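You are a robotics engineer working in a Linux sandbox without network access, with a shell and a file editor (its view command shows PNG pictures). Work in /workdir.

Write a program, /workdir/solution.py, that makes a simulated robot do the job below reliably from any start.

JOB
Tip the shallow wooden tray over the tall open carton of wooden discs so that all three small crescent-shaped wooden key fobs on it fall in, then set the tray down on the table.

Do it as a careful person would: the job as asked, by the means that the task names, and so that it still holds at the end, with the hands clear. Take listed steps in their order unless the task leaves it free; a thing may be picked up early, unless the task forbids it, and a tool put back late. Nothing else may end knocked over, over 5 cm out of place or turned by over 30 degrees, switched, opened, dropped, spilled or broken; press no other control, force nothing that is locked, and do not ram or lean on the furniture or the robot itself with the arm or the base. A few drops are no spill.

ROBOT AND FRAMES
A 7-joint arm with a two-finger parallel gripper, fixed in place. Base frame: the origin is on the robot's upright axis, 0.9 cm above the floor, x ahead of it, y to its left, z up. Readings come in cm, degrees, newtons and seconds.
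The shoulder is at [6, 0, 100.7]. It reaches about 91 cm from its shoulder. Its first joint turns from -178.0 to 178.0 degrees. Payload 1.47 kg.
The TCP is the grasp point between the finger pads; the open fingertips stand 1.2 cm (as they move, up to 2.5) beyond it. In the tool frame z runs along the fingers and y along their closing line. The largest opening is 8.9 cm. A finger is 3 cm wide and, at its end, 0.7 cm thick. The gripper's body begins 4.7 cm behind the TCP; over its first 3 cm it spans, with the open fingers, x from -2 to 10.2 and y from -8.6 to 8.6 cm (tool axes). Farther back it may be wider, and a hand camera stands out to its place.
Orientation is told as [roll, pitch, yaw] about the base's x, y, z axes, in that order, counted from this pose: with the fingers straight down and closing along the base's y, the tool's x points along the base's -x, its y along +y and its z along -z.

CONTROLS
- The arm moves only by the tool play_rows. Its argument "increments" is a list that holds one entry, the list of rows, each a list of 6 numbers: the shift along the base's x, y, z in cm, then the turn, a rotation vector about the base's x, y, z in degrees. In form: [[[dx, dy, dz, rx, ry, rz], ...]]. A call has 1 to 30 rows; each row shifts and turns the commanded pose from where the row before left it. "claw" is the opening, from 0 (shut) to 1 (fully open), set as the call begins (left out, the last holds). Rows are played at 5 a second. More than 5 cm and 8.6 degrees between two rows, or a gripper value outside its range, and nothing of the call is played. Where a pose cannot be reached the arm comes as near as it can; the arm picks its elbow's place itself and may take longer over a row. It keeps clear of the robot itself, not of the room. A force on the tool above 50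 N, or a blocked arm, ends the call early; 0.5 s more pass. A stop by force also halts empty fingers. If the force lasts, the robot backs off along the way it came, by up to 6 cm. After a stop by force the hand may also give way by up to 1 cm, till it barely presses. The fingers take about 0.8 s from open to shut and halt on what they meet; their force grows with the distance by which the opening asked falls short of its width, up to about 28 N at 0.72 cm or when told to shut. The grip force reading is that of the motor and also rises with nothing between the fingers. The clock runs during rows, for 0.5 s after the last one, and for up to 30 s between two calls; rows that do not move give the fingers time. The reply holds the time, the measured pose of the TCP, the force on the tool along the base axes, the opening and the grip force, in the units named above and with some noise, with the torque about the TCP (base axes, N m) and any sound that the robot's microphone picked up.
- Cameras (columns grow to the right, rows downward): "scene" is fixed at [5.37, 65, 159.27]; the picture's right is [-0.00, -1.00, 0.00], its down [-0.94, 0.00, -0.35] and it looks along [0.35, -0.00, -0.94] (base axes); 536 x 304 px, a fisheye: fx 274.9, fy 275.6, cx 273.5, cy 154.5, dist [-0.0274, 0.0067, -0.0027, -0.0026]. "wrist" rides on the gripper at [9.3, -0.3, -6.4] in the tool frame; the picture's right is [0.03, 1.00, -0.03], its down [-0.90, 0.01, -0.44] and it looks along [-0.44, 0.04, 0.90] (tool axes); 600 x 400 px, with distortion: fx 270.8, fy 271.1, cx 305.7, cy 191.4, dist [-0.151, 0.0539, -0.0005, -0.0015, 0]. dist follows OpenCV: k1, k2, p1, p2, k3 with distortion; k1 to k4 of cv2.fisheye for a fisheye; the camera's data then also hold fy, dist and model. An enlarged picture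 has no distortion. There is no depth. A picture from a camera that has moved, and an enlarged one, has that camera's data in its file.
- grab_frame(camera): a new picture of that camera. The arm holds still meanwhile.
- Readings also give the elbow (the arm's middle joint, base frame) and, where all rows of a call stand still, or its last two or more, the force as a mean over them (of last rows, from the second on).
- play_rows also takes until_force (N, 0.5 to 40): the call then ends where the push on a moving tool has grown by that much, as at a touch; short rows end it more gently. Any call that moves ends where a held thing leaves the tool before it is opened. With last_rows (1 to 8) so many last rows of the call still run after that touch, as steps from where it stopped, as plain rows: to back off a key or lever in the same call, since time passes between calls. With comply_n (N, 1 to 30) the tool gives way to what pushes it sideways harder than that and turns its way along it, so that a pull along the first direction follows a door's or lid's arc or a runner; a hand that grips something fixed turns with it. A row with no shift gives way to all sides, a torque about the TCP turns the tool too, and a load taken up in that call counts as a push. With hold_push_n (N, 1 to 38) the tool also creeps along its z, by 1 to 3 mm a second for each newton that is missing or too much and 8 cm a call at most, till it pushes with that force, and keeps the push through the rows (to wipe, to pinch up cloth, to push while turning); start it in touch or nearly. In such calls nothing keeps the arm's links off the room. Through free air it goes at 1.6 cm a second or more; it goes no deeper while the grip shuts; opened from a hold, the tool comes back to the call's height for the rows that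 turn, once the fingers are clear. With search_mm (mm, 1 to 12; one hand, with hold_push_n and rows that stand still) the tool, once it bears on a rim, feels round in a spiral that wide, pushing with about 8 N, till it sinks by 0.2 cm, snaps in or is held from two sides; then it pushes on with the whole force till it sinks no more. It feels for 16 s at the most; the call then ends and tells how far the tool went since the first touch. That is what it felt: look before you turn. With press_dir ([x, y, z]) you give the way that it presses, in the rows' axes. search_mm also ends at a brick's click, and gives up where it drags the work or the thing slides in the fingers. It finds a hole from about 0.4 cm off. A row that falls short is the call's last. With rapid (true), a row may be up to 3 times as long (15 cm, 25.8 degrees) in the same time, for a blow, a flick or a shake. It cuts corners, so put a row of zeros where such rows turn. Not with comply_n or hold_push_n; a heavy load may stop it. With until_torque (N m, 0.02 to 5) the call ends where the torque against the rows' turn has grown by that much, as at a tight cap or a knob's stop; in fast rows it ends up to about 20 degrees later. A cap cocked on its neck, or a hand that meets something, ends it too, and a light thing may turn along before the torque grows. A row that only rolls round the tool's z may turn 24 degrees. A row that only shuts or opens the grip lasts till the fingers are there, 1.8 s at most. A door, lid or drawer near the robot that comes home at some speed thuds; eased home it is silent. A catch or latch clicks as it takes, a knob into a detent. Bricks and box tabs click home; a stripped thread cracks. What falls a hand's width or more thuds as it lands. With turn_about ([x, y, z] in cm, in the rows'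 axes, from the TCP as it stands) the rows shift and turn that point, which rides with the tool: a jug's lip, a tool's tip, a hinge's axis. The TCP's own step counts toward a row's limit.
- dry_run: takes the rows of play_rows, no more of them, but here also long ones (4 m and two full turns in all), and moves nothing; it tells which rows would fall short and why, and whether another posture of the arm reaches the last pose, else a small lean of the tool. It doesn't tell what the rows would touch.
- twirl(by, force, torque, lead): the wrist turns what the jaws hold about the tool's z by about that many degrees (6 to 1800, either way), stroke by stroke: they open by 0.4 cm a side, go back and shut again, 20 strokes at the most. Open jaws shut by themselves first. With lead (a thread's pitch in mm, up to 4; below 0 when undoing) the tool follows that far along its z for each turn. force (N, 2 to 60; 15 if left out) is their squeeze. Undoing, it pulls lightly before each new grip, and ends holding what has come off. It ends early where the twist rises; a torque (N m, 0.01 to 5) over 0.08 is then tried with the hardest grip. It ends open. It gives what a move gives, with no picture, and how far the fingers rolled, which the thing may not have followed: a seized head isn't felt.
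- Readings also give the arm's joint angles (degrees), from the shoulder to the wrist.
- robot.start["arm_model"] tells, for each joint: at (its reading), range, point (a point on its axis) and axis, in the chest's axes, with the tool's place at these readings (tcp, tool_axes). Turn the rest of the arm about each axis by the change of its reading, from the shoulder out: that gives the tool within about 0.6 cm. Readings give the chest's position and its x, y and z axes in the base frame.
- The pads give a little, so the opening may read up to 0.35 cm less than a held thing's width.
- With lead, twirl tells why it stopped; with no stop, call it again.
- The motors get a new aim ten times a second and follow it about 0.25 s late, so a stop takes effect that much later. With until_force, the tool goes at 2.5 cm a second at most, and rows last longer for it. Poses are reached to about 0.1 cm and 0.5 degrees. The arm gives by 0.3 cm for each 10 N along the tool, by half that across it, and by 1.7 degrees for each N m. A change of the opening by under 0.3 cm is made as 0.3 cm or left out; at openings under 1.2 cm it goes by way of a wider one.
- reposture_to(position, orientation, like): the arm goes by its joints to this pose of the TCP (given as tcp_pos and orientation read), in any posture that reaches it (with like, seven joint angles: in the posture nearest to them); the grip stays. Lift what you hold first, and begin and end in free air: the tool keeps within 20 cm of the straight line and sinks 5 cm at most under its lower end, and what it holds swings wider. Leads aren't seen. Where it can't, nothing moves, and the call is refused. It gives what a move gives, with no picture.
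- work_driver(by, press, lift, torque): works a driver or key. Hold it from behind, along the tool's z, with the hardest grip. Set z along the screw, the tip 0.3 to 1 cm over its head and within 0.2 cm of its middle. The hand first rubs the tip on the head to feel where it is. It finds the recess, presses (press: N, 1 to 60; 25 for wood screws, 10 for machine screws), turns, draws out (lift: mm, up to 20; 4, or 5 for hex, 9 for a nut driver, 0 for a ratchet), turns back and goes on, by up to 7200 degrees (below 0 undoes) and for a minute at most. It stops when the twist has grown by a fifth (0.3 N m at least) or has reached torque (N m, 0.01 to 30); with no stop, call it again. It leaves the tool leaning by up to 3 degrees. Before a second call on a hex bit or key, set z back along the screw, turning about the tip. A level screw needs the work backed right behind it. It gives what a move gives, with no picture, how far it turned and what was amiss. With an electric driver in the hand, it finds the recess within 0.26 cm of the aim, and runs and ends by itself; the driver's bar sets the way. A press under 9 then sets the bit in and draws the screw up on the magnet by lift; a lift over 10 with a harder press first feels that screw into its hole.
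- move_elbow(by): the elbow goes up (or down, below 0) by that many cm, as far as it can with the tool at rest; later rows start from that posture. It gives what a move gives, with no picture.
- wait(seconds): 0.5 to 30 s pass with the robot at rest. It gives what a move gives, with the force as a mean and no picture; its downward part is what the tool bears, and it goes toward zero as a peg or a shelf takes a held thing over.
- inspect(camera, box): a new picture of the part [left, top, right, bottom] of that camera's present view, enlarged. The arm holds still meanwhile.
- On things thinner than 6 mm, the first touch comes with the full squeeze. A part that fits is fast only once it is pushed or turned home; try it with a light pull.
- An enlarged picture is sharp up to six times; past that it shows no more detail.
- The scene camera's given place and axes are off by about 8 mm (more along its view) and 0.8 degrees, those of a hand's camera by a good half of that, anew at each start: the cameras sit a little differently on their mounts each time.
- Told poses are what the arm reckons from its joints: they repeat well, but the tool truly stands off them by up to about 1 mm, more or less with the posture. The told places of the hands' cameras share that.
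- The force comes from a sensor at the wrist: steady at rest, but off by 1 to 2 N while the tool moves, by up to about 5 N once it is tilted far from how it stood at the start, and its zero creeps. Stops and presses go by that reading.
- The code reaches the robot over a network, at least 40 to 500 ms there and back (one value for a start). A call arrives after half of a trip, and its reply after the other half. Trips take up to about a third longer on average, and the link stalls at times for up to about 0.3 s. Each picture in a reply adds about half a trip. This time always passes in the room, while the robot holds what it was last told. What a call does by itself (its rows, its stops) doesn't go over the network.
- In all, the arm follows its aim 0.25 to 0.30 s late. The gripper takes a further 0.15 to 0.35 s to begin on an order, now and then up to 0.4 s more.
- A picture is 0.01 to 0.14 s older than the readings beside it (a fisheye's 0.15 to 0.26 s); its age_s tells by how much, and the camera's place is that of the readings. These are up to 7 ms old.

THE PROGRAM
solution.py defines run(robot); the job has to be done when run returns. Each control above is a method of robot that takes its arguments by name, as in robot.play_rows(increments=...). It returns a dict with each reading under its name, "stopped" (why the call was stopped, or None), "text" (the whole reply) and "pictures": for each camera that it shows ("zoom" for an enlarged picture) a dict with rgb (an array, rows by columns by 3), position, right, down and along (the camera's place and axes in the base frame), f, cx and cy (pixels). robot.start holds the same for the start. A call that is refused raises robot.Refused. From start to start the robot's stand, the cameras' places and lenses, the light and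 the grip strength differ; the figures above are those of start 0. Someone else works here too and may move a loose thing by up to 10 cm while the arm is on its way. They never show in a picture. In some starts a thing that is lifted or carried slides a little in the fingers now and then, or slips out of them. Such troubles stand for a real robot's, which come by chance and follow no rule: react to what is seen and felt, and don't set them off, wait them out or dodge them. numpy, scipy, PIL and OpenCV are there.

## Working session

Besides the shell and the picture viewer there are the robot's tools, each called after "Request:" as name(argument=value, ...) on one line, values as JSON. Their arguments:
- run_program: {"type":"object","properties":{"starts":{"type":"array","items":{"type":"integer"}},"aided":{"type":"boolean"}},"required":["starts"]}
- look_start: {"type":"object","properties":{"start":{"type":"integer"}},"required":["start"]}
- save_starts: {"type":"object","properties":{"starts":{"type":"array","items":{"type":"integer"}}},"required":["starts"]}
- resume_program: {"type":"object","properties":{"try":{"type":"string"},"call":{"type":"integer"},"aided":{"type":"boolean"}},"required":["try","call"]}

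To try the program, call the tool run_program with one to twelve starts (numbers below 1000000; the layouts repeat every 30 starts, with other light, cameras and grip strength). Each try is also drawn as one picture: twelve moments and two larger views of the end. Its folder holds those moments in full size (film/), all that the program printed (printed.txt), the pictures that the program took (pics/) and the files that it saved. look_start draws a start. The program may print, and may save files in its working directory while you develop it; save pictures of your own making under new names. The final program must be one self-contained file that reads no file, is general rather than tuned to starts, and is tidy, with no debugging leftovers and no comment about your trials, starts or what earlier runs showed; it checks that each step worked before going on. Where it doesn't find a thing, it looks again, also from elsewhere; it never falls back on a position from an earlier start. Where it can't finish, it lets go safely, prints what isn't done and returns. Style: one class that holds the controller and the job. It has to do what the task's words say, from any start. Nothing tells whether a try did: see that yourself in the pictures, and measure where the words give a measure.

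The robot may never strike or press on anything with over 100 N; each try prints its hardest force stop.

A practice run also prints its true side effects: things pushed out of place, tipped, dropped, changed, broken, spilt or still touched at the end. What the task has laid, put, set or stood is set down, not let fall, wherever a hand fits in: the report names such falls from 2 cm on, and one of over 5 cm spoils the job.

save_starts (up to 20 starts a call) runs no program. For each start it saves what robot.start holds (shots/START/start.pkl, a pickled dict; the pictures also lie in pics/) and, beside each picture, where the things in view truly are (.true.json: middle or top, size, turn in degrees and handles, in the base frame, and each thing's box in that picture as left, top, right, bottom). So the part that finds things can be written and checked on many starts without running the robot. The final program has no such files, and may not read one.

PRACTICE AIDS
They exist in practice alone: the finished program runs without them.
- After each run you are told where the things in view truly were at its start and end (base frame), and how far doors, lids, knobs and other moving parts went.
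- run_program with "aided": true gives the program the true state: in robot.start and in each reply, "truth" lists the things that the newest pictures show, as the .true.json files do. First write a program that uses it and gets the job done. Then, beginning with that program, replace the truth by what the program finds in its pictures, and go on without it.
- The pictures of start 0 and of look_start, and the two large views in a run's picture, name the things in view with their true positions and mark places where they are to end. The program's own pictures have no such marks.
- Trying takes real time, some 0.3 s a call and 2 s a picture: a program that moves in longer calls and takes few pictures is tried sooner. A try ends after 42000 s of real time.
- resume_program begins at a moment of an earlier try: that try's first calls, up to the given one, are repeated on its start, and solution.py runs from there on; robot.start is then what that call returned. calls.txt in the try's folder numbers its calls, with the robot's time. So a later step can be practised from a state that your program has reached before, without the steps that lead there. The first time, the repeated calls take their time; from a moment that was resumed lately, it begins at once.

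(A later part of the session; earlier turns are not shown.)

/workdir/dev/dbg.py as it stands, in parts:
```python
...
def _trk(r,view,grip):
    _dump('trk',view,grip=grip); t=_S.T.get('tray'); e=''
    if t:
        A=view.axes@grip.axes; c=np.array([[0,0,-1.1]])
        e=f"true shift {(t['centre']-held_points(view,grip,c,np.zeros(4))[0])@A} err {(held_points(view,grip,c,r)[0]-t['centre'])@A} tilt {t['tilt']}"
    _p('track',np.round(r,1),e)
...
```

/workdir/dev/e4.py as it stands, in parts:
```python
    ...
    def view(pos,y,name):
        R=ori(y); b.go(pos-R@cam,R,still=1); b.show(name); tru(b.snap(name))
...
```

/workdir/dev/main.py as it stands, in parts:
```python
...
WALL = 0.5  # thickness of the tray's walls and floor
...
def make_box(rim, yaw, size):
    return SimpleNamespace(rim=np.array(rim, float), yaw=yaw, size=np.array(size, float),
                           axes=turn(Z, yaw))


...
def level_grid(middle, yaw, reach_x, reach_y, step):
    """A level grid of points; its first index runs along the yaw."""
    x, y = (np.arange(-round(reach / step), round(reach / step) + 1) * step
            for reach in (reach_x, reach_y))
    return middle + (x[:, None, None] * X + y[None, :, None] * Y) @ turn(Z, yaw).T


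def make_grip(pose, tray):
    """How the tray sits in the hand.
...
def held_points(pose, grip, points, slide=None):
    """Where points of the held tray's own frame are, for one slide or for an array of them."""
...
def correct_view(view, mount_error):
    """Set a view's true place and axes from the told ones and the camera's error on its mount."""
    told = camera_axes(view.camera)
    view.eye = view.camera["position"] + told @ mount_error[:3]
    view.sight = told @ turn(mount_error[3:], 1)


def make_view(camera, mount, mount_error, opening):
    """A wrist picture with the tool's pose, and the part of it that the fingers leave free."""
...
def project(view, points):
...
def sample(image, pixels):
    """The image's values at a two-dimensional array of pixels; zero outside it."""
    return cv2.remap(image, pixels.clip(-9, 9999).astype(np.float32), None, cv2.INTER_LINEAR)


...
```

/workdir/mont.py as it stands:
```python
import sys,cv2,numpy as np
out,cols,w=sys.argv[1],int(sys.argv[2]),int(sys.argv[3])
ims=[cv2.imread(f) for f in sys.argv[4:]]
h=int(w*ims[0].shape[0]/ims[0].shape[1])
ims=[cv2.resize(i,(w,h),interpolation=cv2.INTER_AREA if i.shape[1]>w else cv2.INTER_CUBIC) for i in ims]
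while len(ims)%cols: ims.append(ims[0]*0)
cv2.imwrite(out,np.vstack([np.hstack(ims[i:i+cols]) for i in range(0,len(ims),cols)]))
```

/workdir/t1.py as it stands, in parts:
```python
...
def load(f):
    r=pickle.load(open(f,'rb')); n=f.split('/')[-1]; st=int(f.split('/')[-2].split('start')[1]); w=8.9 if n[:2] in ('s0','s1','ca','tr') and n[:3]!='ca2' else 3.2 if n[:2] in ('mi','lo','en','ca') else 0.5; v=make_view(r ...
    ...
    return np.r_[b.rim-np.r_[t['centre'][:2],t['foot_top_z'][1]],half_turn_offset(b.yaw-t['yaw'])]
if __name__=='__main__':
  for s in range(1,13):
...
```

Request:
run_program(starts=[1,2,6,9,10,11], aided=true)

```text
start 1: the program ran to its end; ended at 164 s after 102 calls; force stops 0; side effects: none; picture: runs/009_start1/film.png
truly, at the start (base frame, cm): wooden drying tray middle [18.5, 47.7, 78.0], turned -43.0 degrees; open carton middle [49.9, 43.4, 83.6], turned -39.0 degrees; wooden key fob middle [18.6, 47.6, 77.8], turned 47.0 degrees; wooden key fob middle [15.7, 50.4, 77.8], turned 47.0 degrees; wooden key fob middle [21.5, 44.9, 77.8], turned 47.0 degrees
truly, at the end (base frame, cm): wooden drying tray middle [18.4, 47.6, 78.0], turned -44.0 degrees; open carton middle [49.9, 43.3, 83.6], turned -39.0 degrees; wooden key fob middle [46.8, 35.0, 83.4], turned 84.0 degrees; wooden key fob middle [53.9, 43.5, 85.6], turned 15.0 degrees; wooden key fob middle [53.4, 41.7, 85.0], turned 57.0 degrees; white tape strip middle [48.7, 39.2, 84.7], turned 20.0 degrees; narrow-taped wooden blank middle [49.4, 38.9, 84.2], turned -47.0 degrees; wooden blank middle [50.0, 40.6, 84.1], turned 33.0 degrees; wooden blank middle [49.9, 44.8, 84.5], turned 169.0 degrees; wooden blank middle [49.9, 39.5, 84.0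], turned 1.0 degrees; white tape strip middle [53.1, 44.4, 85.0], turned -36.0 degrees; wooden blank middle [50.9, 42.8, 84.2], turned 36.0 degrees; wooden blank middle [50.9, 41.4, 84.0], turned 96.0 degrees; wide-taped wooden blank middle [53.4, 44.6, 84.8], turned -40.0 degrees; wooden blank middle [49.7, 42.4, 83.0], turned 18.0 degrees; wooden blank middle [45.4, 42.0, 82.3], turned 57.0 degrees
Trying again: the tray has slid in the fingers.
Trying again: the tray left the fingers.
Done: the fobs are tipped into the carton and the tray is on the table.

start 2: the program ran to its end; ended at 76 s after 49 calls; force stops 0; side effects: none; picture: runs/009_start2/film.png
truly, at the start (base frame, cm): wooden drying tray middle [35.3, 46.3, 78.5], turned -43.0 degrees; open carton middle [62.5, 37.5, 84.1], turned -49.0 degrees; wooden key fob middle [35.3, 46.2, 78.3], turned 47.0 degrees; wooden key fob middle [32.4, 49.0, 78.3], turned 47.0 degrees; wooden key fob middle [38.2, 43.5, 78.3], turned 47.0 degrees
truly, at the end (base frame, cm): wooden drying tray middle [35.4, 46.4, 78.5], turned -44.0 degrees; open carton middle [62.5, 37.2, 84.1], turned -48.0 degrees; wooden key fob middle [64.3, 34.9, 85.3], turned 112.0 degrees; wooden key fob middle [67.3, 36.5, 85.0], turned 42.0 degrees; wooden key fob middle [62.4, 32.3, 84.9], turned 59.0 degrees; white tape strip middle [60.2, 33.0, 85.0], turned 19.0 degrees; narrow-taped wooden blank middle [61.0, 32.7, 84.6], turned -47.0 degrees; wooden blank middle [62.1, 34.5, 84.5], turned 23.0 degrees; wooden blank middle [62.7, 38.6, 85.0], turned 160.0 degrees; wooden blank middle [61.8, 33.4, 84.5], turned -9.0 degrees; wooden blank middle [63.4, 36.5, 84.6], turned 26.0 degrees; white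 tape strip middle [66.2, 37.6, 85.3], turned -50.0 degrees; wooden blank middle [63.2, 35.2, 84.4], turned 86.0 degrees; wide-taped wooden blank middle [66.5, 37.7, 85.1], turned -55.0 degrees; wooden blank middle [62.1, 36.4, 83.4], turned 8.0 degrees; wooden blank middle [57.9, 36.6, 82.8], turned 47.0 degrees
Done: the fobs are tipped into the carton and the tray is on the table.

start 6: the program ran to its end; ended at 138 s after 113 calls; force stops 0; side effects: none; picture: runs/009_start6/film.png
truly, at the start (base frame, cm): wooden drying tray middle [27.8, 48.2, 78.3], turned -38.0 degrees; open carton middle [56.2, 40.3, 84.0], turned -48.0 degrees; wooden key fob middle [27.9, 48.2, 78.1], turned 52.0 degrees; wooden key fob middle [24.7, 50.7, 78.1], turned 52.0 degrees; wooden key fob middle [31.0, 45.7, 78.1], turned 52.0 degrees
truly, at the end (base frame, cm): wooden drying tray middle [28.4, 47.9, 78.3], turned -38.0 degrees; open carton middle [56.2, 40.3, 84.0], turned -48.0 degrees; wooden key fob middle [57.4, 35.4, 85.0], turned 42.0 degrees; wooden key fob middle [61.0, 48.3, 83.3], turned -37.0 degrees; wooden key fob middle [50.8, 33.1, 83.7], turned -47.0 degrees; white tape strip middle [53.1, 35.3, 84.7], turned 30.0 degrees; narrow-taped wooden blank middle [54.0, 35.1, 84.4], turned -35.0 degrees; wooden blank middle [55.8, 37.4, 84.4], turned 24.0 degrees; wooden blank middle [56.5, 41.7, 84.8], turned 160.0 degrees; wooden blank middle [55.4, 36.3, 84.3], turned -6.0 degrees; wooden blank middle [57.2, 39.6, 84.5], turned 26.0 degrees; white tape strip middle [59.9, 40.5, 85.2], turned -44.0 degrees; wooden blank middle [57.0, 38.2, 84.3], turned 86.0 degrees; wide-taped wooden blank middle [60.2, 40.6, 85.0], turned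 -49.0 degrees; wooden blank middle [55.9, 39.4, 83.3], turned 8.0 degrees; wooden blank middle [51.7, 39.7, 82.6], turned 48.0 degrees
Trying again: the tray isn't where it was.
Trying again: the tray isn't where it was.
Trying again: the tray isn't where it was.
Trying again: the tray isn't where it was.
Done: the fobs are tipped into the carton and the tray is on the table.

start 9: the program ran to its end; ended at 90 s after 70 calls; force stops 0; side effects: none; picture: runs/009_start9/film.png
truly, at the start (base frame, cm): wooden drying tray middle [21.2, 54.4, 78.4], turned -47.0 degrees; open carton middle [50.8, 49.9, 84.0], turned -36.0 degrees; wooden key fob middle [21.2, 54.3, 78.2], turned 43.0 degrees; wooden key fob middle [18.5, 57.2, 78.2], turned 43.0 degrees; wooden key fob middle [24.0, 51.4, 78.2], turned 43.0 degrees
truly, at the end (base frame, cm): wooden drying tray middle [21.2, 54.5, 78.4], turned -47.0 degrees; open carton middle [50.8, 49.6, 84.0], turned -35.0 degrees; wooden key fob middle [53.8, 47.4, 84.9], turned 58.0 degrees; wooden key fob middle [54.8, 50.7, 85.5], turned 112.0 degrees; wooden key fob middle [52.0, 48.2, 85.7], turned 93.0 degrees; white tape strip middle [49.0, 45.9, 85.3], turned 32.0 degrees; narrow-taped wooden blank middle [49.8, 45.7, 84.9], turned -33.0 degrees; wooden blank middle [50.7, 51.1, 84.9], turned 172.0 degrees; white tape strip middle [54.1, 50.8, 85.3], turned -34.0 degrees; wooden blank middle [51.1, 46.9, 84.4], turned 36.0 degrees; wooden blank middle [51.9, 49.2, 84.5], turned 39.0 degrees; wooden blank middle [51.0, 45.8, 84.3], turned 5.0 degrees; wide-taped wooden blank middle [54.4, 51.0, 85.0], turned -38.0 degrees; wooden blank middle [52.0, 47.8, 84.3], turned 99.0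 degrees; wooden blank middle [50.7, 48.8, 83.3], turned 21.0 degrees; wooden blank middle [46.5, 48.0, 82.7], turned 60.0 degrees
Done: the fobs are tipped into the carton and the tray is on the table.

start 10: the program ran to its end; ended at 168 s after 127 calls; force stops 0; side effects: none; picture: runs/009_start10/film.png
truly, at the start (base frame, cm): wooden drying tray middle [22.1, 54.2, 78.2], turned -35.0 degrees; open carton middle [51.2, 50.7, 83.8], turned -40.0 degrees; wooden key fob middle [22.2, 54.1, 78.0], turned 55.0 degrees; wooden key fob middle [18.9, 56.4, 78.0], turned 55.0 degrees; wooden key fob middle [25.5, 51.9, 78.0], turned 55.0 degrees; white tape strip middle [49.0, 47.4, 85.2], turned 25.0 degrees; narrow-taped wooden blank middle [49.8, 47.2, 84.8], turned -40.0 degrees; wooden blank middle [51.1, 46.9, 84.2], turned -2.0 degrees; wooden blank middle [51.2, 48.0, 84.3], turned 30.0 degrees; wooden blank middle [46.8, 49.5, 82.5], turned 57.0 degrees; wooden blank middle [46.0, 48.6, 81.6], turned 144.0 degrees
truly, at the end (base frame, cm): wooden drying tray middle [21.8, 54.4, 78.2], turned -35.0 degrees; open carton middle [51.2, 50.6, 83.8], turned -40.0 degrees; wooden key fob middle [53.2, 47.3, 84.6], turned 51.0 degrees; wooden key fob middle [56.4, 51.1, 84.7], turned 50.0 degrees; wooden key fob middle [52.2, 47.7, 85.8], turned 50.0 degrees; white tape strip middle [49.1, 47.2, 85.2], turned 27.0 degrees; narrow-taped wooden blank middle [49.9, 47.0, 84.8], turned -38.0 degrees; wooden blank middle [51.2, 47.9, 84.2], turned 31.0 degrees; wooden blank middle [51.2, 52.1, 84.6], turned 168.0 degrees; wooden blank middle [51.1, 46.8, 84.1], turned -1.0 degrees; white tape strip middle [54.5, 51.5, 85.1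], turned -36.0 degrees; wooden blank middle [52.2, 50.1, 84.3], turned 35.0 degrees; wooden blank middle [52.2, 48.7, 84.1], turned 95.0 degrees; wide-taped wooden blank middle [54.8, 51.7, 84.9], turned -40.0 degrees; wooden blank middle [51.0, 49.8, 83.1], turned 16.0 degrees; wooden blank middle [46.8, 49.4, 82.5], turned 56.0 degrees
Trying again: the tray has slid in the fingers.
Trying again: the tray has slid in the fingers.
Trying again: the tray has slid in the fingers.
Done: the fobs are tipped into the carton and the tray is on the table.

start 11: the program ran to its end; ended at 247 s after 148 calls; force stops 0; side effects: none; picture: runs/009_start11/film.png
truly, at the start (base frame, cm): wooden drying tray middle [20.1, 51.4, 77.7], turned -64.0 degrees; open carton middle [50.6, 42.9, 83.3], turned -44.0 degrees; wooden key fob middle [20.2, 51.3, 77.5], turned 26.0 degrees; wooden key fob middle [18.4, 54.9, 77.5], turned 26.0 degrees; wooden key fob middle [21.9, 47.7, 77.5], turned 26.0 degrees
truly, at the end (base frame, cm): wooden drying tray middle [20.1, 51.5, 77.7], turned -64.0 degrees; open carton middle [50.7, 42.6, 83.3], turned -43.0 degrees; wooden key fob middle [52.7, 39.4, 84.2], turned 63.0 degrees; wooden key fob middle [54.7, 41.9, 84.5], turned 6.0 degrees; wooden key fob middle [50.0, 36.8, 83.7], turned 79.0 degrees; white tape strip middle [48.3, 39.2, 84.6], turned 24.0 degrees; narrow-taped wooden blank middle [49.1, 39.0, 84.2], turned -41.0 degrees; wooden blank middle [50.8, 44.1, 84.2], turned 165.0 degrees; wooden blank middle [50.5, 39.8, 83.7], turned 28.0 degrees; white tape strip middle [54.1, 43.4, 84.6], turned -41.0 degrees; wooden blank middle [50.3, 38.8, 83.6], turned -3.0 degrees; wooden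 blank middle [51.7, 42.0, 83.8], turned 31.0 degrees; wooden blank middle [51.6, 40.6, 83.6], turned 91.0 degrees; wide-taped wooden blank middle [54.4, 43.5, 84.4], turned -46.0 degrees; wooden blank middle [50.4, 41.8, 82.6], turned 13.0 degrees; wooden blank middle [46.1, 41.6, 81.9], turned 52.0 degrees
Trying again: the tray has slid in the fingers.
Trying again: the tray has slid in the fingers.
Trying again: the tray has slid in the fingers.
Done: the fobs are tipped into the carton and the tray is on the table.
```

```bash
cd /workdir && python3 heap3.py runs/009_*; for s in 1 2 6 9 10 11; do echo == $s; grep -hE "track|plan|TROUBLE|fobs|cartonchk" runs/009_start$s/log.txt | cut -c1-130; grep adjust runs/009_start$s/log.txt | tail -1; done
```

```text
009_start1  narr 1.3/2/8 wide 0.1/6/1  other 0.1/2/2 [ 2.8 -8.4 -7. ] [ 3.   2.7 -4.8] [ 3.7  1.  -5.4]
009_start2  narr 1.3/2/1 wide 0.5/9/5  other 0.1/2/1 [ 2.9 -0.2 -5.5] [ 3.7  3.1 -5.8] [ 3.6 -3.4 -5.9]
009_start6  narr 2.0/1/13 wide 0.6/5/1  other 1.7/6/40 [ 4.4 -2.4 -5.7] [-2.7  8.9 -7.4] [ 1.7 -8.8 -7. ]
009_start9  narr 0.3/2/2 wide 0.3/6/1  other 0.1/2/2 [ 3.7 -0.1 -5.8] [ 2.6  3.2 -5.2] [ 1.8 -0.5 -5. ]
009_start10  narr 0.1/2/2 wide 0.2/9/2  other 0.1/2/1 [ 3.7 -1.2 -5.9] [ 3.7  3.7 -5.8] [ 2.6 -1.6 -4.7]
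009_start11  narr 0.2/2/2 wide 0.2/6/1  other 0.1/2/0 [ 3.6 -1.  -5.8] [ 3.4  2.2 -5.5] [ 3.4 -4.7 -6.3]
== 1
 21.9 fobs 3 3183
 21.9 plan (45, np.float64(0.0)) 0
 43.6 track [ 0.1 -0.4  0.5 -0.8] true shift [ 0.22 -0.01 -0.53] err [-0.08  0.    0.09] tilt 1
 46.6 track [ 0.2 -0.6 -0.  -0.5] true shift [ 0.19  0.02 -0.53] err [ 0.03 -0.03 -0.1 ] tilt 1
 46.6 cartonchk [(1, 1, 0.0), (0, 0, 0), (0, 0, 0), (30, 30, 0.0)]
 46.6 TROUBLE the tray has slid in the fingers
 50.1 track [ 0.2 -0.6 -0.2 -0.6] true shift [ 0.16 -0.07 -0.53] err [ 0.05  0.06 -0.12] tilt 1
 66.8 fobs 3 3220
 66.8 plan (45, np.float64(0.0)) 0
 85.3 TROUBLE the tray left the fingers
 94.5 fobs 3 3218
 94.5 plan (45, np.float64(0.0)) 0
116.3 track [ 0.  -0.1  1.4 -1. ] true shift [ 0.04 -0.04 -0.41] err [-0.05  0.03  0.19] tilt 1
119.9 track [ 0.  -0.1  1.9 -0.6] true shift [-0.02 -0.09 -0.38] err [0.05 0.09 0.19] tilt 2
119.9 cartonchk [(1, 1, 0.1), (0, 0, 0), (0, 0, 0), (30, 30, 0.1)]
125.8 track [ 0. -0.  2. -1.] true shift [ 0.04 -0.09 -0.43] err [-0.06  0.08  0.28] tilt 68
125.8 cartonchk [(0, 0, 0), (0, 0, 0), (1, 1, 0.1), (22, 22, 0.1)]
139.5 track [ 0.2 -0.8 -0.2  1. ] true shift [-0.   -0.08 -0.43] err [ 0.17  0.08 -0.25] tilt 120
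147.4 track [ 0.1 -0.5 -0.5 -0.6] true shift [ 0.03 -0.08 -0.41] err [ 0.04  0.07 -0.17] tilt 1
160.1 fobs 0 0
 38.6 adjust [ 0.48 -0.43 -0.72  0.03  0.11  0.52] carton [-0.01 -0.08 -0.24 -0.15] [10.41 20.78 13.27] tray [-0.    0.03 -0.04 -0.49] [20.01 13.99  2.17]
== 2
 14.1 fobs 3 3249
 14.1 plan (45, np.float64(0.0)) -8
 33.9 track [ 0.  -0.1 -0.4 -0.2] true shift [ 0.08 -0.06 -0.04] err [-0.03  0.06 -0.06] tilt 0
 36.5 track [ 0.  -0.  -0.4 -0.4] true shift [ 0.12 -0.06 -0.03] err [-0.07  0.06 -0.04] tilt 1
 36.5 cartonchk [(0, 0, 0), (0, 0, 0), (0, 0, 0), (0, 0, 0)]
 41.9 track [ 0.1 -0.1  0.7  0.2] true shift [ 0.12 -0.05 -0.1 ] err [-0.01  0.05  0.06] tilt 70
 41.9 cartonchk [(0, 0, 0), (1, 1, -0.1), (1, 1, -0.2), (22, 22, -0.0)]
 53.5 track [ 0.1 -0.1  0.9  0.7] true shift [ 0.07  0.   -0.  ] err [ 0.01  0.   -0.01] tilt 121
 60.9 track [ 0.1 -0.1  0.1  0. ] true shift [ 0.1  -0.02 -0.01] err [-0.    0.02 -0.07] tilt 1
 73.0 fobs 0 0
 29.4 adjust [-0.21  0.22  0.07  0.01  0.05 -0.15] tray [-0.05  0.04  0.01 -0.23] [20.12 14.1   2.18] carton [ 0.09  0.01  0.05 -0.39] [10.45 20.84 13.42]
== 6
 23.4 fobs 3 3294
 23.4 plan (45, np.float64(0.0)) 0
 30.2 TROUBLE the tray isn't where it was
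 37.6 fobs 3 3243
 37.6 plan (45, np.float64(0.0)) 0
 43.9 TROUBLE the tray isn't where it was
 51.5 fobs 3 3262
 51.5 plan (45, np.float64(0.0)) 0
 58.7 TROUBLE the tray isn't where it was
 66.1 fobs 3 3253
 66.1 plan (45, np.float64(0.0)) 0
 72.3 TROUBLE the tray isn't where it was
 79.8 fobs 3 3202
 79.8 plan (45, np.float64(0.0)) 0
 99.2 track [-0.6  0.5 -2.  -0.6] true shift [ 0.31 -0.1  -0.49] err [-0.88  0.1   0.96] tilt 0
101.4 track [-0.5  0.7 -4.3 -0.5] true shift [ 0.34 -0.12 -0.49] err [-0.85  0.12  1.1 ] tilt 2
101.4 cartonchk [(0, 0, 0), (0, 0, 0), (0, 0, 0), (0, 0, 0)]
106.8 track [-0.9  0.6 -4.4 -0.7] true shift [ 0.39 -0.08 -0.45] err [-1.25  0.08  0.96] tilt 74
106.8 cartonchk [(0, 0, 0), (0, 0, 0), (0, 0, 0), (8, 8, -0.1)]
116.8 track [-0.5  0.3 -3.2 -0.7] true shift [ 0.36  0.   -0.46] err [-0.88 -0.    0.67] tilt 126
123.8 track [-0.8  0.6 -4.8 -0.6] true shift [ 0.3  -0.04 -0.46] err [-1.13  0.04  0.94] tilt 3
134.8 fobs 0 0
 95.0 adjust [ 0.05 -0.31  0.6  -0.28 -0.04 -0.34] carton [-0.01  0.    0.04  0.61] [10.31 20.5  13.47] tray [-0.03 -0.08  0.07  0.05] [19.89 13.91  2.19]
== 9
 30.8 fobs 3 3047
 30.8 plan (45, np.float64(0.0)) 0
 49.1 track [ 0.   0.  -0.  -0.2] true shift [ 0.03 -0.06 -0.  ] err [-0.02  0.06 -0.01] tilt 1
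 51.5 track [ 0.  -0.   0.1  0. ] true shift [ 0.06 -0.1   0.01] err [-0.03  0.1  -0.04] tilt 0
 51.5 cartonchk [(0, 0, 0), (0, 0, 0), (0, 0, 0), (30, 30, -0.0)]
 56.8 track [ 0.  -0.1 -0.1 -0. ] true shift [ 0.07 -0.13  0.01] err [-0.06  0.13 -0.08] tilt 70
 56.8 cartonchk [(0, 0, 0), (4, 4, -0.1), (0, 0, 0), (15, 15, -0.1)]
 68.6 track [ 0.  -0.   0.1  0.1] true shift [ 0.09 -0.05  0.03] err [-0.09  0.05 -0.03] tilt 122
 75.8 track [ 0.  -0.1 -0.   0. ] true shift [ 0.14 -0.09  0.01] err [-0.09  0.09 -0.07] tilt 0
 87.4 fobs 0 0
 44.9 adjust [-0.23  0.11 -0.21 -0.01  0.02  0.24] tray [-0.01  0.05  0.    0.36] [20.09 14.06  2.19] carton [0.04 0.05 0.05 0.06] [10.34 20.79 13.44]
== 10
 12.5 fobs 3 3180
 12.5 plan (45, np.float64(0.0)) 0
 29.8 track [ 0.3 -0.5  0.   0.2] true shift [ 0.08 -0.17 -0.13] err [ 0.23  0.17 -0.33] tilt 0
 29.8 TROUBLE the tray has slid in the fingers
 31.9 track [ 0.4 -1.  -2.4  0.7] true shift [ 0.06 -0.06 -0.14] err [ 0.35  0.07 -0.77] tilt 0
 45.4 fobs 3 3247
 45.4 plan (45, np.float64(0.0)) 0
 62.4 track [ 0.3 -0.6 -1.2  0.4] true shift [-0.02 -0.1  -0.02] err [ 0.29  0.1  -0.56] tilt 0
 62.4 TROUBLE the tray has slid in the fingers
 64.2 track [ 0.3 -1.1 -3.6  0.7] true shift [-0.03 -0.08 -0.01] err [ 0.4   0.08 -1.  ] tilt 1
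 77.7 fobs 3 3227
 77.7 plan (45, np.float64(0.0)) 0
 95.4 track [ 0.3 -0.6 -1.   0.5] true shift [-0.   -0.09 -0.01] err [ 0.28  0.1  -0.55] tilt 0
 95.4 TROUBLE the tray has slid in the fingers
 97.4 track [ 0.3 -1.1 -3.4  0.7] true shift [-0.06 -0.12 -0.05] err [ 0.43  0.13 -0.94] tilt 1
110.7 fobs 3 3238
110.7 plan (45, np.float64(0.0)) 0
127.7 track [ 0.3 -0.6 -0.3  0.5] true shift [ 0.03 -0.15 -0.19] err [ 0.31  0.15 -0.35] tilt 0
129.8 track [ 0.4 -1.  -2.1  0.8] true shift [ 0.04 -0.08 -0.12] err [ 0.36  0.08 -0.75] tilt 0
129.8 cartonchk [(1, 1, 0.0), (1, 1, 0.0), (0, 0, 0), (30, 30, 0.0)]
134.9 track [ 0.4 -1.8 -5.7  2.5] true shift [ 0.08 -0.04 -0.17] err [ 0.3   0.04 -1.36] tilt 72
134.9 cartonchk [(0, 0, 0), (0, 0, 0), (1, 1, -0.3), (22, 22, 0.1)]
146.7 track [ 0.5 -1.9 -7.7  1.1] true shift [ 0.11 -0.09 -0.14] err [ 0.39  0.1  -1.61] tilt 128
153.6 track [ 0.6 -2.1 -8.2  1.4] true shift [ 0.12 -0.16 -0.21] err [ 0.48  0.16 -1.68] tilt 7
165.3 fobs 0 0
 25.8 adjust [-0.04 -0.47 -0.44  0.03 -0.06  0.41] tray [0.02 0.07 0.02 0.37] [20.12 14.1   2.19] carton [ 0.13  0.01  0.06 -0.29] [10.44 20.84 13.43]
== 11
 41.0 fobs 3 3058
 41.0 plan (45, np.float64(0.0)) 0
 65.1 track [ 0.3 -0.5 -0.3  0.5] true shift [ 0.04 -0.08 -0.13] err [ 0.28  0.09 -0.36] tilt 1
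 65.1 TROUBLE the tray has slid in the fingers
 67.9 track [ 0.1 -0.   0.6  0.2] true shift [ 0.1  -0.1  -0.08] err [-0.04  0.1   0.07] tilt 0
 85.3 fobs 3 3071
 85.3 plan (45, np.float64(0.0)) 0
108.7 track [ 0.4 -0.6 -0.3  0.9] true shift [ 0.02 -0.06 -0.06] err [ 0.35  0.07 -0.47] tilt 0
108.7 TROUBLE the tray has slid in the fingers
111.5 track [ 0.2 -0.4 -0.4  1.3] true shift [ 0.09 -0.1  -0.12] err [ 0.11  0.1  -0.18] tilt 1
129.6 fobs 3 3093
129.6 plan (45, np.float64(0.0)) 0
153.3 track [ 0.3 -0.7 -0.8  1.2] true shift [ 0.04 -0.07 -0.11] err [ 0.31  0.07 -0.44] tilt 0
153.3 TROUBLE the tray has slid in the fingers
156.0 track [ 0.1  0.1  0.7 -0.1] true shift [ 0.04 -0.12 -0.06] err [0.03 0.11 0.12] tilt 1
174.0 fobs 3 3087
174.0 plan (45, np.float64(0.0)) 0
197.4 track [ 0.3 -0.2  1.4 -0.1] true shift [ 0.09 -0.08 -0.05] err [ 0.25  0.08 -0.16] tilt 0
200.5 track [ 0.4 -0.1  0.7 -1.2] true shift [ 0.05 -0.15 -0.12] err [ 0.37  0.14 -0.12] tilt 2
200.5 cartonchk [(1, 1, 0.1), (0, 0, 0), (0, 0, 0), (30, 30, 0.0)]
206.5 track [-0.   0.2  0.4 -1. ] true shift [ 0.09 -0.16 -0.1 ] err [-0.12  0.15  0.15] tilt 69
206.5 cartonchk [(0, 0, 0), (1, 1, -0.2), (0, 0, 0), (18, 18, 0.0)]
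219.5 track [ 0.1 -0.1  1.2  0.9] true shift [ 0.03 -0.14 -0.08] err [0.1  0.14 0.04] tilt 121
227.9 track [ 0.1  0.1  0.9 -0.4] true shift [ 0.07 -0.03 -0.06] err [0.02 0.03 0.12] tilt 1
242.5 fobs 0 0
 59.9 adjust [ 0.4   0.03  0.13  0.04 -0.19 -0.06] tray [ 0.07  0.03 -0.01 -0.28] [20.21 14.16  2.19] carton [ 0.14 -0.03  0.09  0.11] [10.46 20.87 13.49]
```

```bash
cd /workdir && grep -vE "track|cartonchk" runs/009_start6/log.txt | sed -n 1,45p | cut -c1-175; echo; grep -A8 "tilt 6[0-9]\|tilt 7[0-9]" runs/009_start9/log.txt | cut -c1-175
```

```text
  0.0   mv 25 [55.34, -6.23, 122.16] [0.0, 41.2, -179.2] 8.88 0.1 J [18, -25, -21, 116, -7, 47, -3]   [27.8, 48.2, 78.3]
  5.9   mv 5 [55.16, 7.64, 122.1] [0.2, 40.8, -178.9] 8.88 0.0 J [19, -23, -6, 115, -14, 48, 17]   [27.8, 48.2, 78.3]
  7.9 table 77.96
  7.9 find 2 tray NO
  7.9 find 2 tray NO
  7.9 find 2 carton NO
  7.9 find 2 carton NO
  7.9   mv 4 [53.49, 15.15, 122.07] [0.0, 41.1, -153.8] 8.88 0.0 J [32, -24, -13, 116, 0, 47, -8]   [27.8, 48.2, 78.3]
 10.6   mv 5 [47.29, 27.7, 122.09] [0.0, 41.1, -153.9] 8.88 0.1 J [31, -23, 4, 116, -6, 47, 12]   [27.8, 48.2, 78.3]
 12.7 table 78.33000000000001
 12.7 find 4 tray NO
 12.7 find 4 tray NO
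 12.7 find 4 carton [-0.3  -0.37  0.68  0.23]
 12.7 find 4 carton [ 0.11  0.19 -0.28  0.47]
 12.7   mv 4 [42.61, 33.78, 122.0] [0.0, 40.6, -129.0] 8.88 0.1 J [44, -23, -3, 115, 8, 48, -13]   [27.8, 48.2, 78.3]
 15.2   mv 5 [31.84, 42.59, 122.07] [-0.3, 41.2, -129.4] 8.88 0.0 J [46, -24, 12, 116, 0, 46, 8]   [27.8, 48.2, 78.3]
 17.2 find 6 tray NO
 17.2 find 6 tray [-0.15 -0.22  0.7  -0.3 ]
 17.2 find 6 carton [-0.12 -0.1   0.41  0.18]
 17.2 find 6 carton [-0.41 -0.2   0.9  -0.02]
 17.2   mv 7 [52.48, 37.07, 110.63] [0.0, 30.9, -140.9] 8.88 0.1 J [36, 0, 2, 106, 0, 43, -1]   [27.8, 48.2, 78.3]
 20.6 find 7 carton [-0.14 -0.07  0.63  0.39]
 20.6   mv 8 [25.97, 43.77, 99.09] [0.2, 30.9, -114.2] 8.88 0.1 J [51, -17, 15, 142, 10, 23, -7]   [27.8, 48.2, 78.3]
 23.4 find 8 tray [-0.14 -0.11  0.53 -0.29]
 23.4 fobs 3 3294
 23.4 plan (45, np.float64(0.0)) 0
 23.4   mv 16 [22.91, 43.23, 96.11] [-0.6, 45.0, 141.2] 3.04 0.0 J [63, 19, 27, 101, -42, 95, 139]   [27.8, 48.2, 78.3]
 28.4 find 9 tray [-0.16  0.3   0.43 -0.32]
 28.4 adjust [ 0.2  -0.2   0.26  0.07 -0.17  0.11] carton [0.13 0.04 0.19 0.12] [10.38 20.54 13.5 ] tray [ 0.04  0.06  0.18 -0.39] [20.08 14.07  2.18]
 28.4   mv 4 [23.13, 43.36, 84.71] [0.3, 45.0, 141.8] 3.04 0.1 J [64, 29, 25, 106, -46, 85, 148]   [27.8, 48.2, 78.3]
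 30.2 find 10 tray NO
 30.2 TROUBLE the tray isn't where it was
 30.2   mv 4 [23.13, 43.36, 96.86] [0.2, 44.9, 141.8] 3.04 0.0 J [64, 19, 26, 100, -41, 96, 138]   [27.8, 48.2, 78.3]
 31.9   mv 11 [52.92, 37.31, 109.86] [-0.1, 31.2, -141.4] 8.84 0.0 J [40, 1, -1, 107, 0, 41, 0]   [27.8, 48.2, 78.3]
 34.9 find 11 carton [0.12 0.03 0.33 0.17]
 34.9   mv 8 [26.14, 44.09, 98.51] [0.2, 31.1, -114.5] 8.84 0.1 J [56, -16, 9, 143, 5, 22, -4]   [27.8, 48.2, 78.3]
 37.6 find 12 tray [ 0.07  0.07  0.13 -0.33]
 37.6 fobs 3 3243
 37.6 plan (45, np.float64(0.0)) 0
 37.6   mv 16 [23.13, 43.42, 95.66] [0.2, 44.7, 142.2] 2.96 0.1 J [40, 29, 58, 99, -52, 104, 146]   [27.8, 48.2, 78.3]
 42.1 find 13 tray [ 0.03  0.06  0.1  -0.36]
 42.1 adjust [ 0.18 -0.21  0.26  0.07 -0.17  0.11] carton [0.12 0.04 0.21 0.13] [10.37 20.56 13.53] tray [ 0.04  0.07  0.16 -0.36] [20.08 14.07  2.18]
 42.1   mv 4 [23.15, 43.27, 84.68] [-0.3, 45.1, 141.1] 2.96 0.1 J [43, 40, 53, 104, -59, 96, 156]   [27.8, 48.2, 78.3]
 43.9 find 14 tray NO
 43.9 TROUBLE the tray isn't where it was

 56.8 track [ 0.  -0.1 -0.1 -0. ] true shift [ 0.07 -0.13  0.01] err [-0.06  0.13 -0.08] tilt 70
 56.8 cartonchk [(0, 0, 0), (4, 4, -0.1), (0, 0, 0), (15, 15, -0.1)]
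 56.8   mv 5 [44.79, 43.76, 103.55] [0.2, -37.5, 143.9] 0.48 26.7 J [46, 32, -18, 69, 43, 98, 64]   [47.0, 50.5, 102.5]
 58.9   mv 12 [44.77, 43.78, 98.98] [0.0, -37.1, 143.7] 0.48 26.2 J [47, 31, -18, 76, 43, 91, 61]   [47.1, 50.5, 97.9]
 62.0   mv 19 [50.45, 39.61, 96.36] [0.7, -77.3, 143.1] 0.48 26.5 J [21, 61, -4, 50, 67, 118, 58]   [52.6, 46.4, 96.9]
 66.7   mv 6 [50.35, 39.7, 100.93] [-0.7, -77.2, 144.6] 0.48 26.6 J [20, 58, -3, 49, 68, 119, 63]   [52.5, 46.5, 101.5]
 68.6 track [ 0.  -0.   0.1  0.1] true shift [ 0.09 -0.05  0.03] err [-0.09  0.05 -0.03] tilt 122
 68.6 poured [ 3.9 -0.3 -5.8] [ 2.8  2.9 -5.2] [ 2.  -0.7 -5. ]
 68.6   mv 17 [36.35, 49.83, 99.13] [-0.3, 44.9, 143.7] 0.53 26.4 J [96, 35, -31, 78, -26, 84, 110]   [40.9, 54.9, 96.9]
```

```bash
cd /workdir && cat > pv.py <<'EOF'
import sys,cv2,numpy as np,pickle
sys.path.insert(0,'dev')
import main as M
out,cols,w=sys.argv[1],int(sys.argv[2]),int(sys.argv[3])
ims=[]
for f in sys.argv[4:]:
    d=pickle.load(open(f,'rb'))
    im=np.ascontiguousarray(d['camera']['rgb'][:,:,::-1])
    im=cv2.resize(im,(w,w*2//3),interpolation=cv2.INTER_AREA).copy(); cv2.putText(im,f[5:-4],(3,w*2//3-6),0,0.45,(0,255,255),1); ims.append(im)
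while len(ims)%cols: ims.append(ims[0]*0)
cv2.imwrite(out,np.vstack([np.hstack(ims[i:i+cols]) for i in range(0,len(ims),cols)]))
EOF
ls runs/009_start6/*trk.pkl runs/009_start10/*trk.pkl runs/009_start11/*trk.pkl | tr '\n' ' '; python3 pv.py /tmp/m.png 4 400 runs/009_start6/{10,27,28,30}_v.pkl runs/009_start10/{28,29,30,31}_v.pkl runs/009_start11/{34,35,36,37}_v.pkl
```

```text
runs/009_start10/08_trk.pkl runs/009_start10/09_trk.pkl runs/009_start10/15_trk.pkl runs/009_start10/16_trk.pkl runs/009_start10/22_trk.pkl runs/009_start10/23_trk.pkl runs/009_start10/29_trk.pkl runs/009_start10/30_trk.pkl runs/009_start10/31_trk.pkl runs/009_start10/32_trk.pkl runs/009_start10/33_trk.pkl runs/009_start11/14_trk.pkl runs/009_start11/15_trk.pkl runs/009_start11/21_trk.pkl runs/009_start11/22_trk.pkl runs/009_start11/28_trk.pkl runs/009_start11/29_trk.pkl runs/009_start11/35_trk.pkl runs/009_start11/36_trk.pkl runs/009_start11/37_trk.pkl runs/009_start11/38_trk.pkl runs/009_start11/39_trk.pkl runs/009_start6/28_trk.pkl runs/009_start6/29_trk.pkl runs/009_start6/30_trk.pkl runs/009_start6/31_trk.pkl runs/009_start6/32_trk.pkl 
```

View /tmp/m.png

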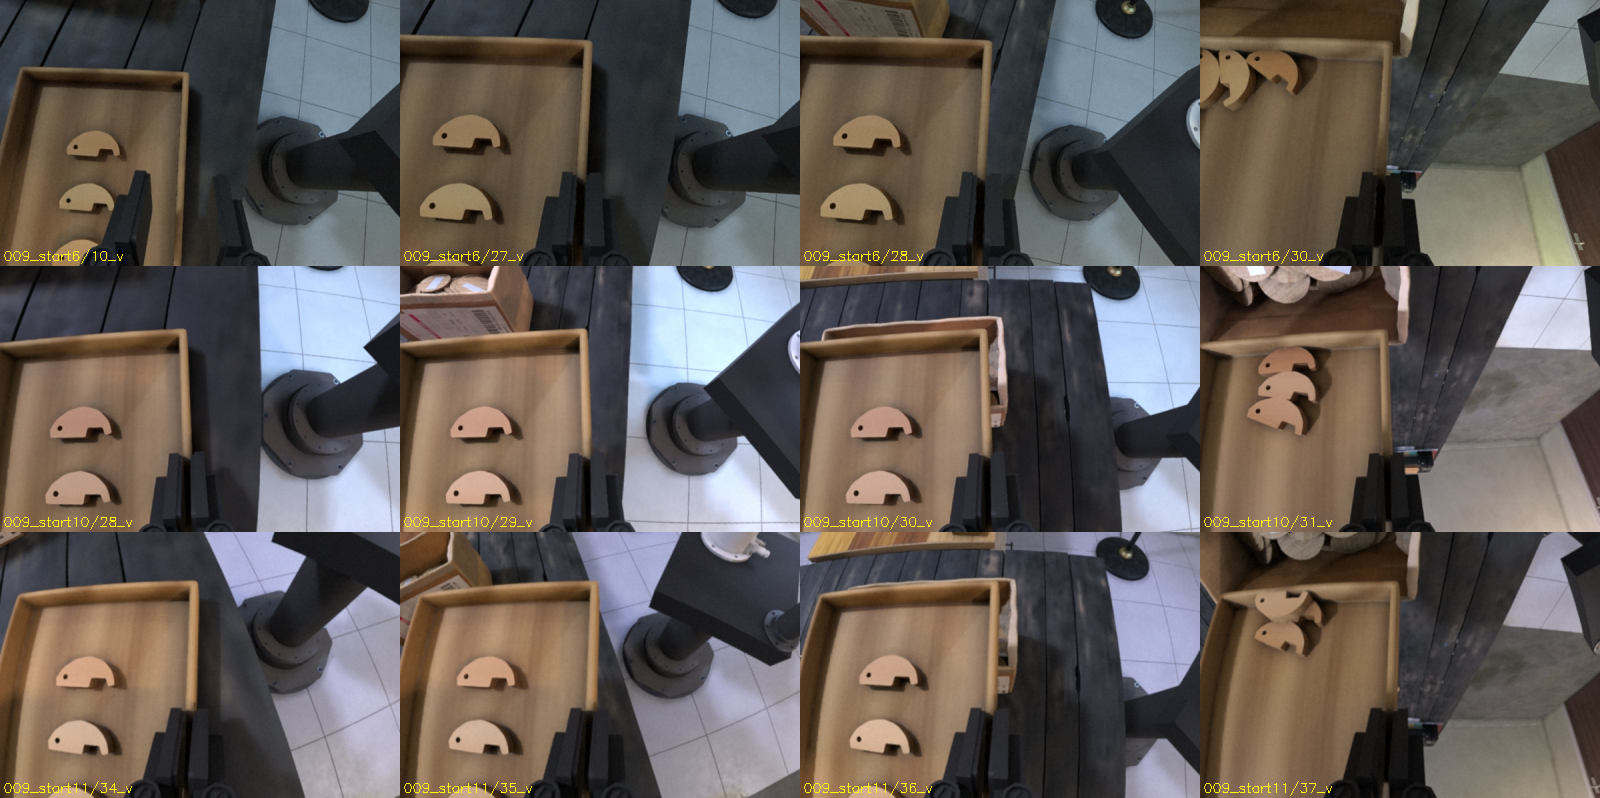

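```bash
cd /workdir && cat > t6.py <<'EOF'
import sys,glob,pickle,time,re,numpy as np,cv2
sys.path.insert(0,'dev')
from main import *
np.set_printoptions(precision=2,suppress=True,linewidth=200)
def load(f):
    d=pickle.load(open(f,'rb')); v=make_view(d['camera'],d['mount'],d['me'],d['w']); return d,v
def tray_truth(d): return [t for t in d['truth'] if t['name']=='wooden drying tray'][0]
def texture(view, contrast):
    grey = np.log(view.rgb.mean(2) + 10)
    detail = cv2.GaussianBlur(grey, (0, 0), 1.5) - cv2.GaussianBlur(grey, (0, 0), 6)
    return np.tanh(detail / contrast) * view.free
def track(view, grip, ref, C=0.03, WR=0.6):
    random=np.random.default_rng(0)
    l,w,h=grip.size
    floor=random.uniform([0,WALL-w/2,WALL-h],[l/2-WALL,w/2-WALL,WALL-h],(700,3))
    lip=random.uniform([l/2-WALL,-w/2,0],[l/2,w/2,0],(250,3))
    left=random.uniform([0,w/2-WALL,0],[l/2,w/2,0],(100,3))
    points=np.vstack([floor,lip,left])
    before=sample(texture(ref,C),project(ref,held_points(ref,grip,points,np.zeros((1,4)))))[0]
    points,before=points[before!=0],before[before!=0]
    image=texture(view,C)
    def scores(slides,prior=0.03):
        now=sample(image,project(view,held_points(view,grip,points,slides)))
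        like=now@before/np.sqrt((now**2).sum(1)*(before@before)+1e-9)
        return like-prior*np.sum(((slides-grip.slide)/[1,1,7,3])**2,1)
    slides=grip.slide+random.normal(size=(2000,4))*[0.5,0.5,4,1]
    slides[0]=grip.slide
    for spread in (1,0.6,0.3,0.15):
        leaders=slides[np.argsort(-scores(slides))[:20]]
        slides=np.vstack([leaders,np.repeat(leaders,20,0)+random.normal(size=(400,4))*[0.15,0.15,1.2,0.6]*spread])
    b=slides[scores(slides).argmax()]
    return b,scores(b[None],0)[0]
if __name__=='__main__':
  for r in sys.argv[1:]:
    last=-5
    for f in sorted(glob.glob(r+'/*_trk.pkl')):
        n=int(f.split('/')[-1][:2]); d,v=load(f)
        if n!=last+1:
            d0,v0=load(f'{r}/{n-1:02d}_v.pkl'); t=tray_truth(d0); b=d0['boxes']['tray']
            grip=make_grip(v0,make_box([*t['centre'][:2],t['centre'][2]+1.1],t['yaw'],b.size))
        last=n; t0=time.time(); grip.slide,sc=track(v,grip,v0); t=tray_truth(d)
        A=v.axes@grip.axes; c=np.array([[0,0,-1.1]]); ht=np.degrees(np.arctan2(-A[2,0],A[2,2]))
        print(f[5:-8],np.round(grip.slide,1),'%.2f'%sc,'true',(t['centre']-held_points(v,grip,c,np.zeros(4))[0])@A,'err',(held_points(v,grip,c)[0]-t['centre'])@A,'tilt %d est %.0f'%(t['tilt'],ht+grip.slide[2]),'%.1fs'%(time.time()-t0))
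EOF
python3 t6.py runs/008_start7 runs/009_start{1,2,6,10,11} | cut -c1-130
```

```text
008_start7/14 [ 0.  -0.3  0.8 -0.9] 0.97 true [-0.02  0.01 -0.57] err [ 0.05 -0.02  0.16] tilt 1 est 1 0.4s
008_start7/15 [ 0.2 -1.3  0.2 -3.9] 0.92 true [ 0.05 -0.09 -1.69] err [ 0.15  0.05 -0.06] tilt 4 est 0 0.2s
008_start7/21 [ 0.  -0.4  0.5 -0.8] 0.97 true [ 0.04  0.01 -0.61] err [-0.02 -0.01  0.17] tilt 1 est 1 0.3s
008_start7/22 [ 0.  -0.4 -0.3 -1. ] 0.98 true [ 0.   -0.04 -0.54] err [-0.    0.04  0.02] tilt 1 est 0 0.2s
008_start7/28 [-0.   0.1  0.9 -0.2] 0.97 true [-0.07  0.04 -0.02] err [ 0.05 -0.04  0.07] tilt 0 est 1 0.2s
008_start7/29 [ 0.   0.1  0.4 -0.3] 0.90 true [-0.07  0.03 -0.09] err [ 0.07 -0.03  0.11] tilt 0 est 1 0.2s
008_start7/30 [ 0.1 -0.5  1.6 -0.5] 0.64 true [ 0.11  0.04 -0.76] err [ 0.02 -0.04  0.23] tilt 69 est 72 0.2s
008_start7/31 [ 0.4 -0.1 -0.   0.2] 0.78 true [ 0.11 -0.   -0.7 ] err [0.24 0.   0.59] tilt 121 est 122 0.3s
008_start7/32 [ 0.1 -0.6 -1.  -1.1] 0.89 true [ 0.04 -0.02 -0.72] err [0.07 0.01 0.04] tilt 1 est -0 0.4s
009_start1/10 [ 0.1 -0.3  0.6 -0.6] 0.81 true [ 0.12 -0.   -0.43] err [-0.01 -0.    0.05] tilt 1 est 0 0.2s
009_start1/11 [ 0.1 -0.3  0.7 -0.4] 0.84 true [ 0.08  0.03 -0.43] err [-0.03 -0.03  0.09] tilt 1 est 0 0.2s
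009_start1/12 [ 0.1 -0.3  0.4 -0.6] 0.84 true [ 0.06 -0.06 -0.43] err [0.01 0.05 0.04] tilt 1 est 1 0.3s
009_start1/23 [-0.  -0.4 -0.4 -0.6] 0.95 true [ 0.04  0.04 -0.49] err [-0.03 -0.04 -0.03] tilt 1 est -0 0.2s
009_start1/24 [ 0.  -0.5  0.3 -0.2] 0.97 true [-0.02 -0.02 -0.47] err [ 0.04  0.02 -0.01] tilt 2 est -1 0.2s
009_start1/25 [ 0.  -0.9 -2.1 -0.5] 0.59 true [ 0.04 -0.02 -0.51] err [ 0.01  0.02 -0.4 ] tilt 68 est 66 0.2s
009_start1/26 [ 0.3 -0.1  0.9  0.5] 0.59 true [-0.   -0.   -0.52] err [0.3  0.01 0.46] tilt 120 est 121 0.3s
009_start1/27 [ 0.1 -0.4  0.4 -0.3] 0.86 true [ 0.02 -0.   -0.5 ] err [0.04 0.   0.02] tilt 1 est 1 0.2s
009_start2/08 [ 0.   0.   0.2 -0.3] 0.98 true [ 0.01 -0.04 -0.01] err [0.   0.04 0.01] tilt 0 est 0 0.4s
009_start2/09 [ 0.   0.  -0.1 -0.5] 0.88 true [ 0.05 -0.04 -0.  ] err [-0.    0.04 -0.03] tilt 1 est 0 0.2s
009_start2/10 [-0.  -0.   0.5  0.3] 0.61 true [ 0.05 -0.02 -0.08] err [-0.06  0.03  0.09] tilt 70 est 71 0.2s
009_start2/11 [0.3 0.5 2.3 0.8] 0.71 true [-0.01  0.02  0.02] err [ 0.25 -0.02  0.52] tilt 121 est 124 0.2s
009_start2/12 [ 0.1  0.1  0.9 -0.3] 0.88 true [0.03 0.   0.02] err [ 0.04 -0.    0.01] tilt 1 est -0 0.2s
009_start6/28 [ 0.   0.1  0.6 -0.2] 0.94 true [ 0.01 -0.02 -0.04] err [-0.01  0.02  0.07] tilt 0 est 1 0.2s
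009_start6/29 [-0.   0.   0.3 -0.6] 0.85 true [ 0.03 -0.04 -0.03] err [-0.06  0.03  0.01] tilt 2 est 2 0.2s
009_start6/30 [-0.2  0.  -0.8 -1.4] 0.54 true [ 0.09 -0.    0.  ] err [-0.32 -0.01 -0.17] tilt 74 est 74 0.2s
009_start6/31 [ 0.3  0.5  2.2 -0.2] 0.70 true [ 0.06  0.08 -0.  ] err [ 0.21 -0.08  0.52] tilt 126 est 128 0.3s
009_start6/32 [ 0.   0.1  0.7 -0.4] 0.83 true [ 0.    0.04 -0.01] err [ 0.02 -0.04  0.01] tilt 3 est 4 0.3s
009_start10/08 [ 0.  -0.1 -0.3 -0.1] 0.96 true [ 0.08 -0.07 -0.03] err [-0.04  0.07 -0.05] tilt 0 est -0 0.3s
009_start10/09 [ 0.  -0.1 -0.2 -0. ] 0.97 true [ 0.06  0.04 -0.04] err [-0.01 -0.04 -0.04] tilt 0 est -0 0.3s
009_start10/15 [ 0.  -0.   0.2  0.1] 0.96 true [-0.04  0.03  0.01] err [ 0.05 -0.03 -0.01] tilt 0 est 0 0.3s
009_start10/16 [ 0.  -0.  -0.  -0.1] 0.99 true [-0.05  0.05  0.02] err [ 0.06 -0.05 -0.05] tilt 1 est 1 0.2s
009_start10/22 [ 0.   0.   0.2 -0. ] 0.97 true [0.09 0.06 0.03] err [-0.05 -0.06 -0.03] tilt 0 est 0 0.2s
009_start10/23 [ 0.  -0.   0.2 -0.1] 0.99 true [ 0.02  0.03 -0.01] err [ 0.01 -0.03 -0.01] tilt 1 est 1 0.2s
009_start10/29 [ 0.  -0.   0.  -0.2] 0.97 true [ 0.03 -0.06 -0.09] err [0.02 0.06 0.03] tilt 0 est 0 0.2s
009_start10/30 [ 0.  -0.1 -1.  -0.2] 0.94 true [ 0.04  0.01 -0.03] err [-0.01 -0.02 -0.15] tilt 0 est -1 0.2s
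009_start10/31 [ 0.2 -0.5 -0.2 -1.5] 0.59 true [ 0.08  0.05 -0.08] err [ 0.08 -0.07 -0.57] tilt 72 est 72 0.2s
009_start10/32 [ 0.7 -0.1  0.8 -0.5] 0.65 true [ 0.11 -0.   -0.04] err [ 0.55 -0.   -0.1 ] tilt 128 est 128 0.2s
009_start10/33 [ 0.1 -0.2  0.2  0.2] 0.80 true [ 0.13 -0.07 -0.11] err [-0.07  0.07 -0.02] tilt 7 est 8 0.2s
009_start11/14 [-0.  -0.1 -0.7 -0.2] 0.96 true [-0.02  0.07 -0.05] err [-0.   -0.07 -0.1 ] tilt 1 est -1 0.3s
009_start11/15 [-0.  -0.1 -0.5 -0.4] 0.98 true [0.04 0.05 0.  ] err [-0.05 -0.05 -0.1 ] tilt 0 est -0 0.3s
009_start11/21 [-0.   0.  -0.1 -0.4] 0.96 true [-0.01  0.06 -0.  ] err [-0.01 -0.06 -0.03] tilt 0 est 0 0.3s
009_start11/22 [ 0.  -0.  -0.  -0.3] 0.98 true [ 0.06  0.02 -0.07] err [-0.04 -0.02  0.01] tilt 1 est -0 0.2s
009_start11/28 [-0.  -0.1 -0.4 -0.2] 0.96 true [-0.04  0.06 -0.03] err [ 0.02 -0.06 -0.06] tilt 0 est -0 0.3s
009_start11/29 [ 0.  -0.   0.  -0.2] 0.98 true [-0.04  0.01  0.02] err [ 0.06 -0.01 -0.07] tilt 1 est 1 0.3s
009_start11/35 [ 0.1 -0.1 -0.1 -0. ] 0.96 true [ 0.09  0.05 -0.03] err [-0.03 -0.05 -0.08] tilt 0 est -0 0.3s
009_start11/36 [ 0.1 -0.1 -0.4 -0.2] 0.85 true [ 0.05 -0.01 -0.09] err [ 0.05  0.01 -0.05] tilt 2 est -2 0.2s
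009_start11/37 [-0.  -0.3 -1.2  0. ] 0.67 true [ 0.09 -0.02 -0.08] err [-0.12  0.02 -0.19] tilt 69 est 68 0.3s
009_start11/38 [ 0.5 -0.1 -0.3  1.4] 0.62 true [ 0.03 -0.   -0.06] err [0.43 0.01 0.11] tilt 121 est 121 0.3s
009_start11/39 [ 0.1 -0.1  0.7  0.2] 0.90 true [ 0.06  0.1  -0.04] err [ 0.04 -0.1  -0.05] tilt 1 est -1 0.3s
```

```bash
cd /workdir && python3 - <<'EOF'
import sys,glob,pickle,numpy as np,cv2
sys.path.insert(0,'dev')
from t6 import *
# plane sweep height of the sideboard beyond the carton
for r,a,b in (('runs/009_start1',1,2),('runs/009_start6',3,4),('runs/009_start2',1,2)):
    (d,v1),(_,v2)=load(f'{r}/{a:02d}_v.pkl'),load(f'{r}/{b:02d}_v.pkl')
    dl,_=load(sorted(glob.glob(r+'/*_v.pkl'))[-1]); c=dl['boxes']['carton']; tz=dl['table_z']
    for v in (v1,v2): correct_view(v,dl['me'])
    sc=[]
    for h in np.arange(-10,25,0.5):
        mid=c.rim+c.axes@[48,8,0]; mid[2]=tz+h
        g=level_grid(mid,c.yaw,12,14,0.4)
        A,B=(sample(texture(v,0.1),project(v,g)) for v in (v1,v2))
        sc.append(((A*B).sum()/np.sqrt((A*A).sum()*(B*B).sum()+1e-9),h))
    print(r,max(sc))
    h=max(sc)[1]; mid=c.rim+c.axes@[30,0,0]; mid[2]=tz+h
    g=level_grid(mid,c.yaw,45,35,0.2); im=sample(v1.rgb,project(v1,g)).transpose(1,0,2)[::-1,:,::-1]
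    im=np.ascontiguousarray(im.astype(np.uint8))
    for u in range(0,71,10): cv2.circle(im,(int((u+15)/0.2),int((35+8)/0.2)),3,(0,0,255),-1)
    cv2.imwrite(f'/tmp/sb{r[-1]}.png',im)
EOF
python3 mont.py /tmp/m.png 3 450 /tmp/sb1.png /tmp/sb6.png /tmp/sb2.png
```

```text
runs/009_start1 (np.float32(0.90729845), np.float64(1.5))
runs/009_start6 (np.float32(0.8905616), np.float64(1.0))
runs/009_start2 (np.float32(0.7448741), np.float64(0.5))
```

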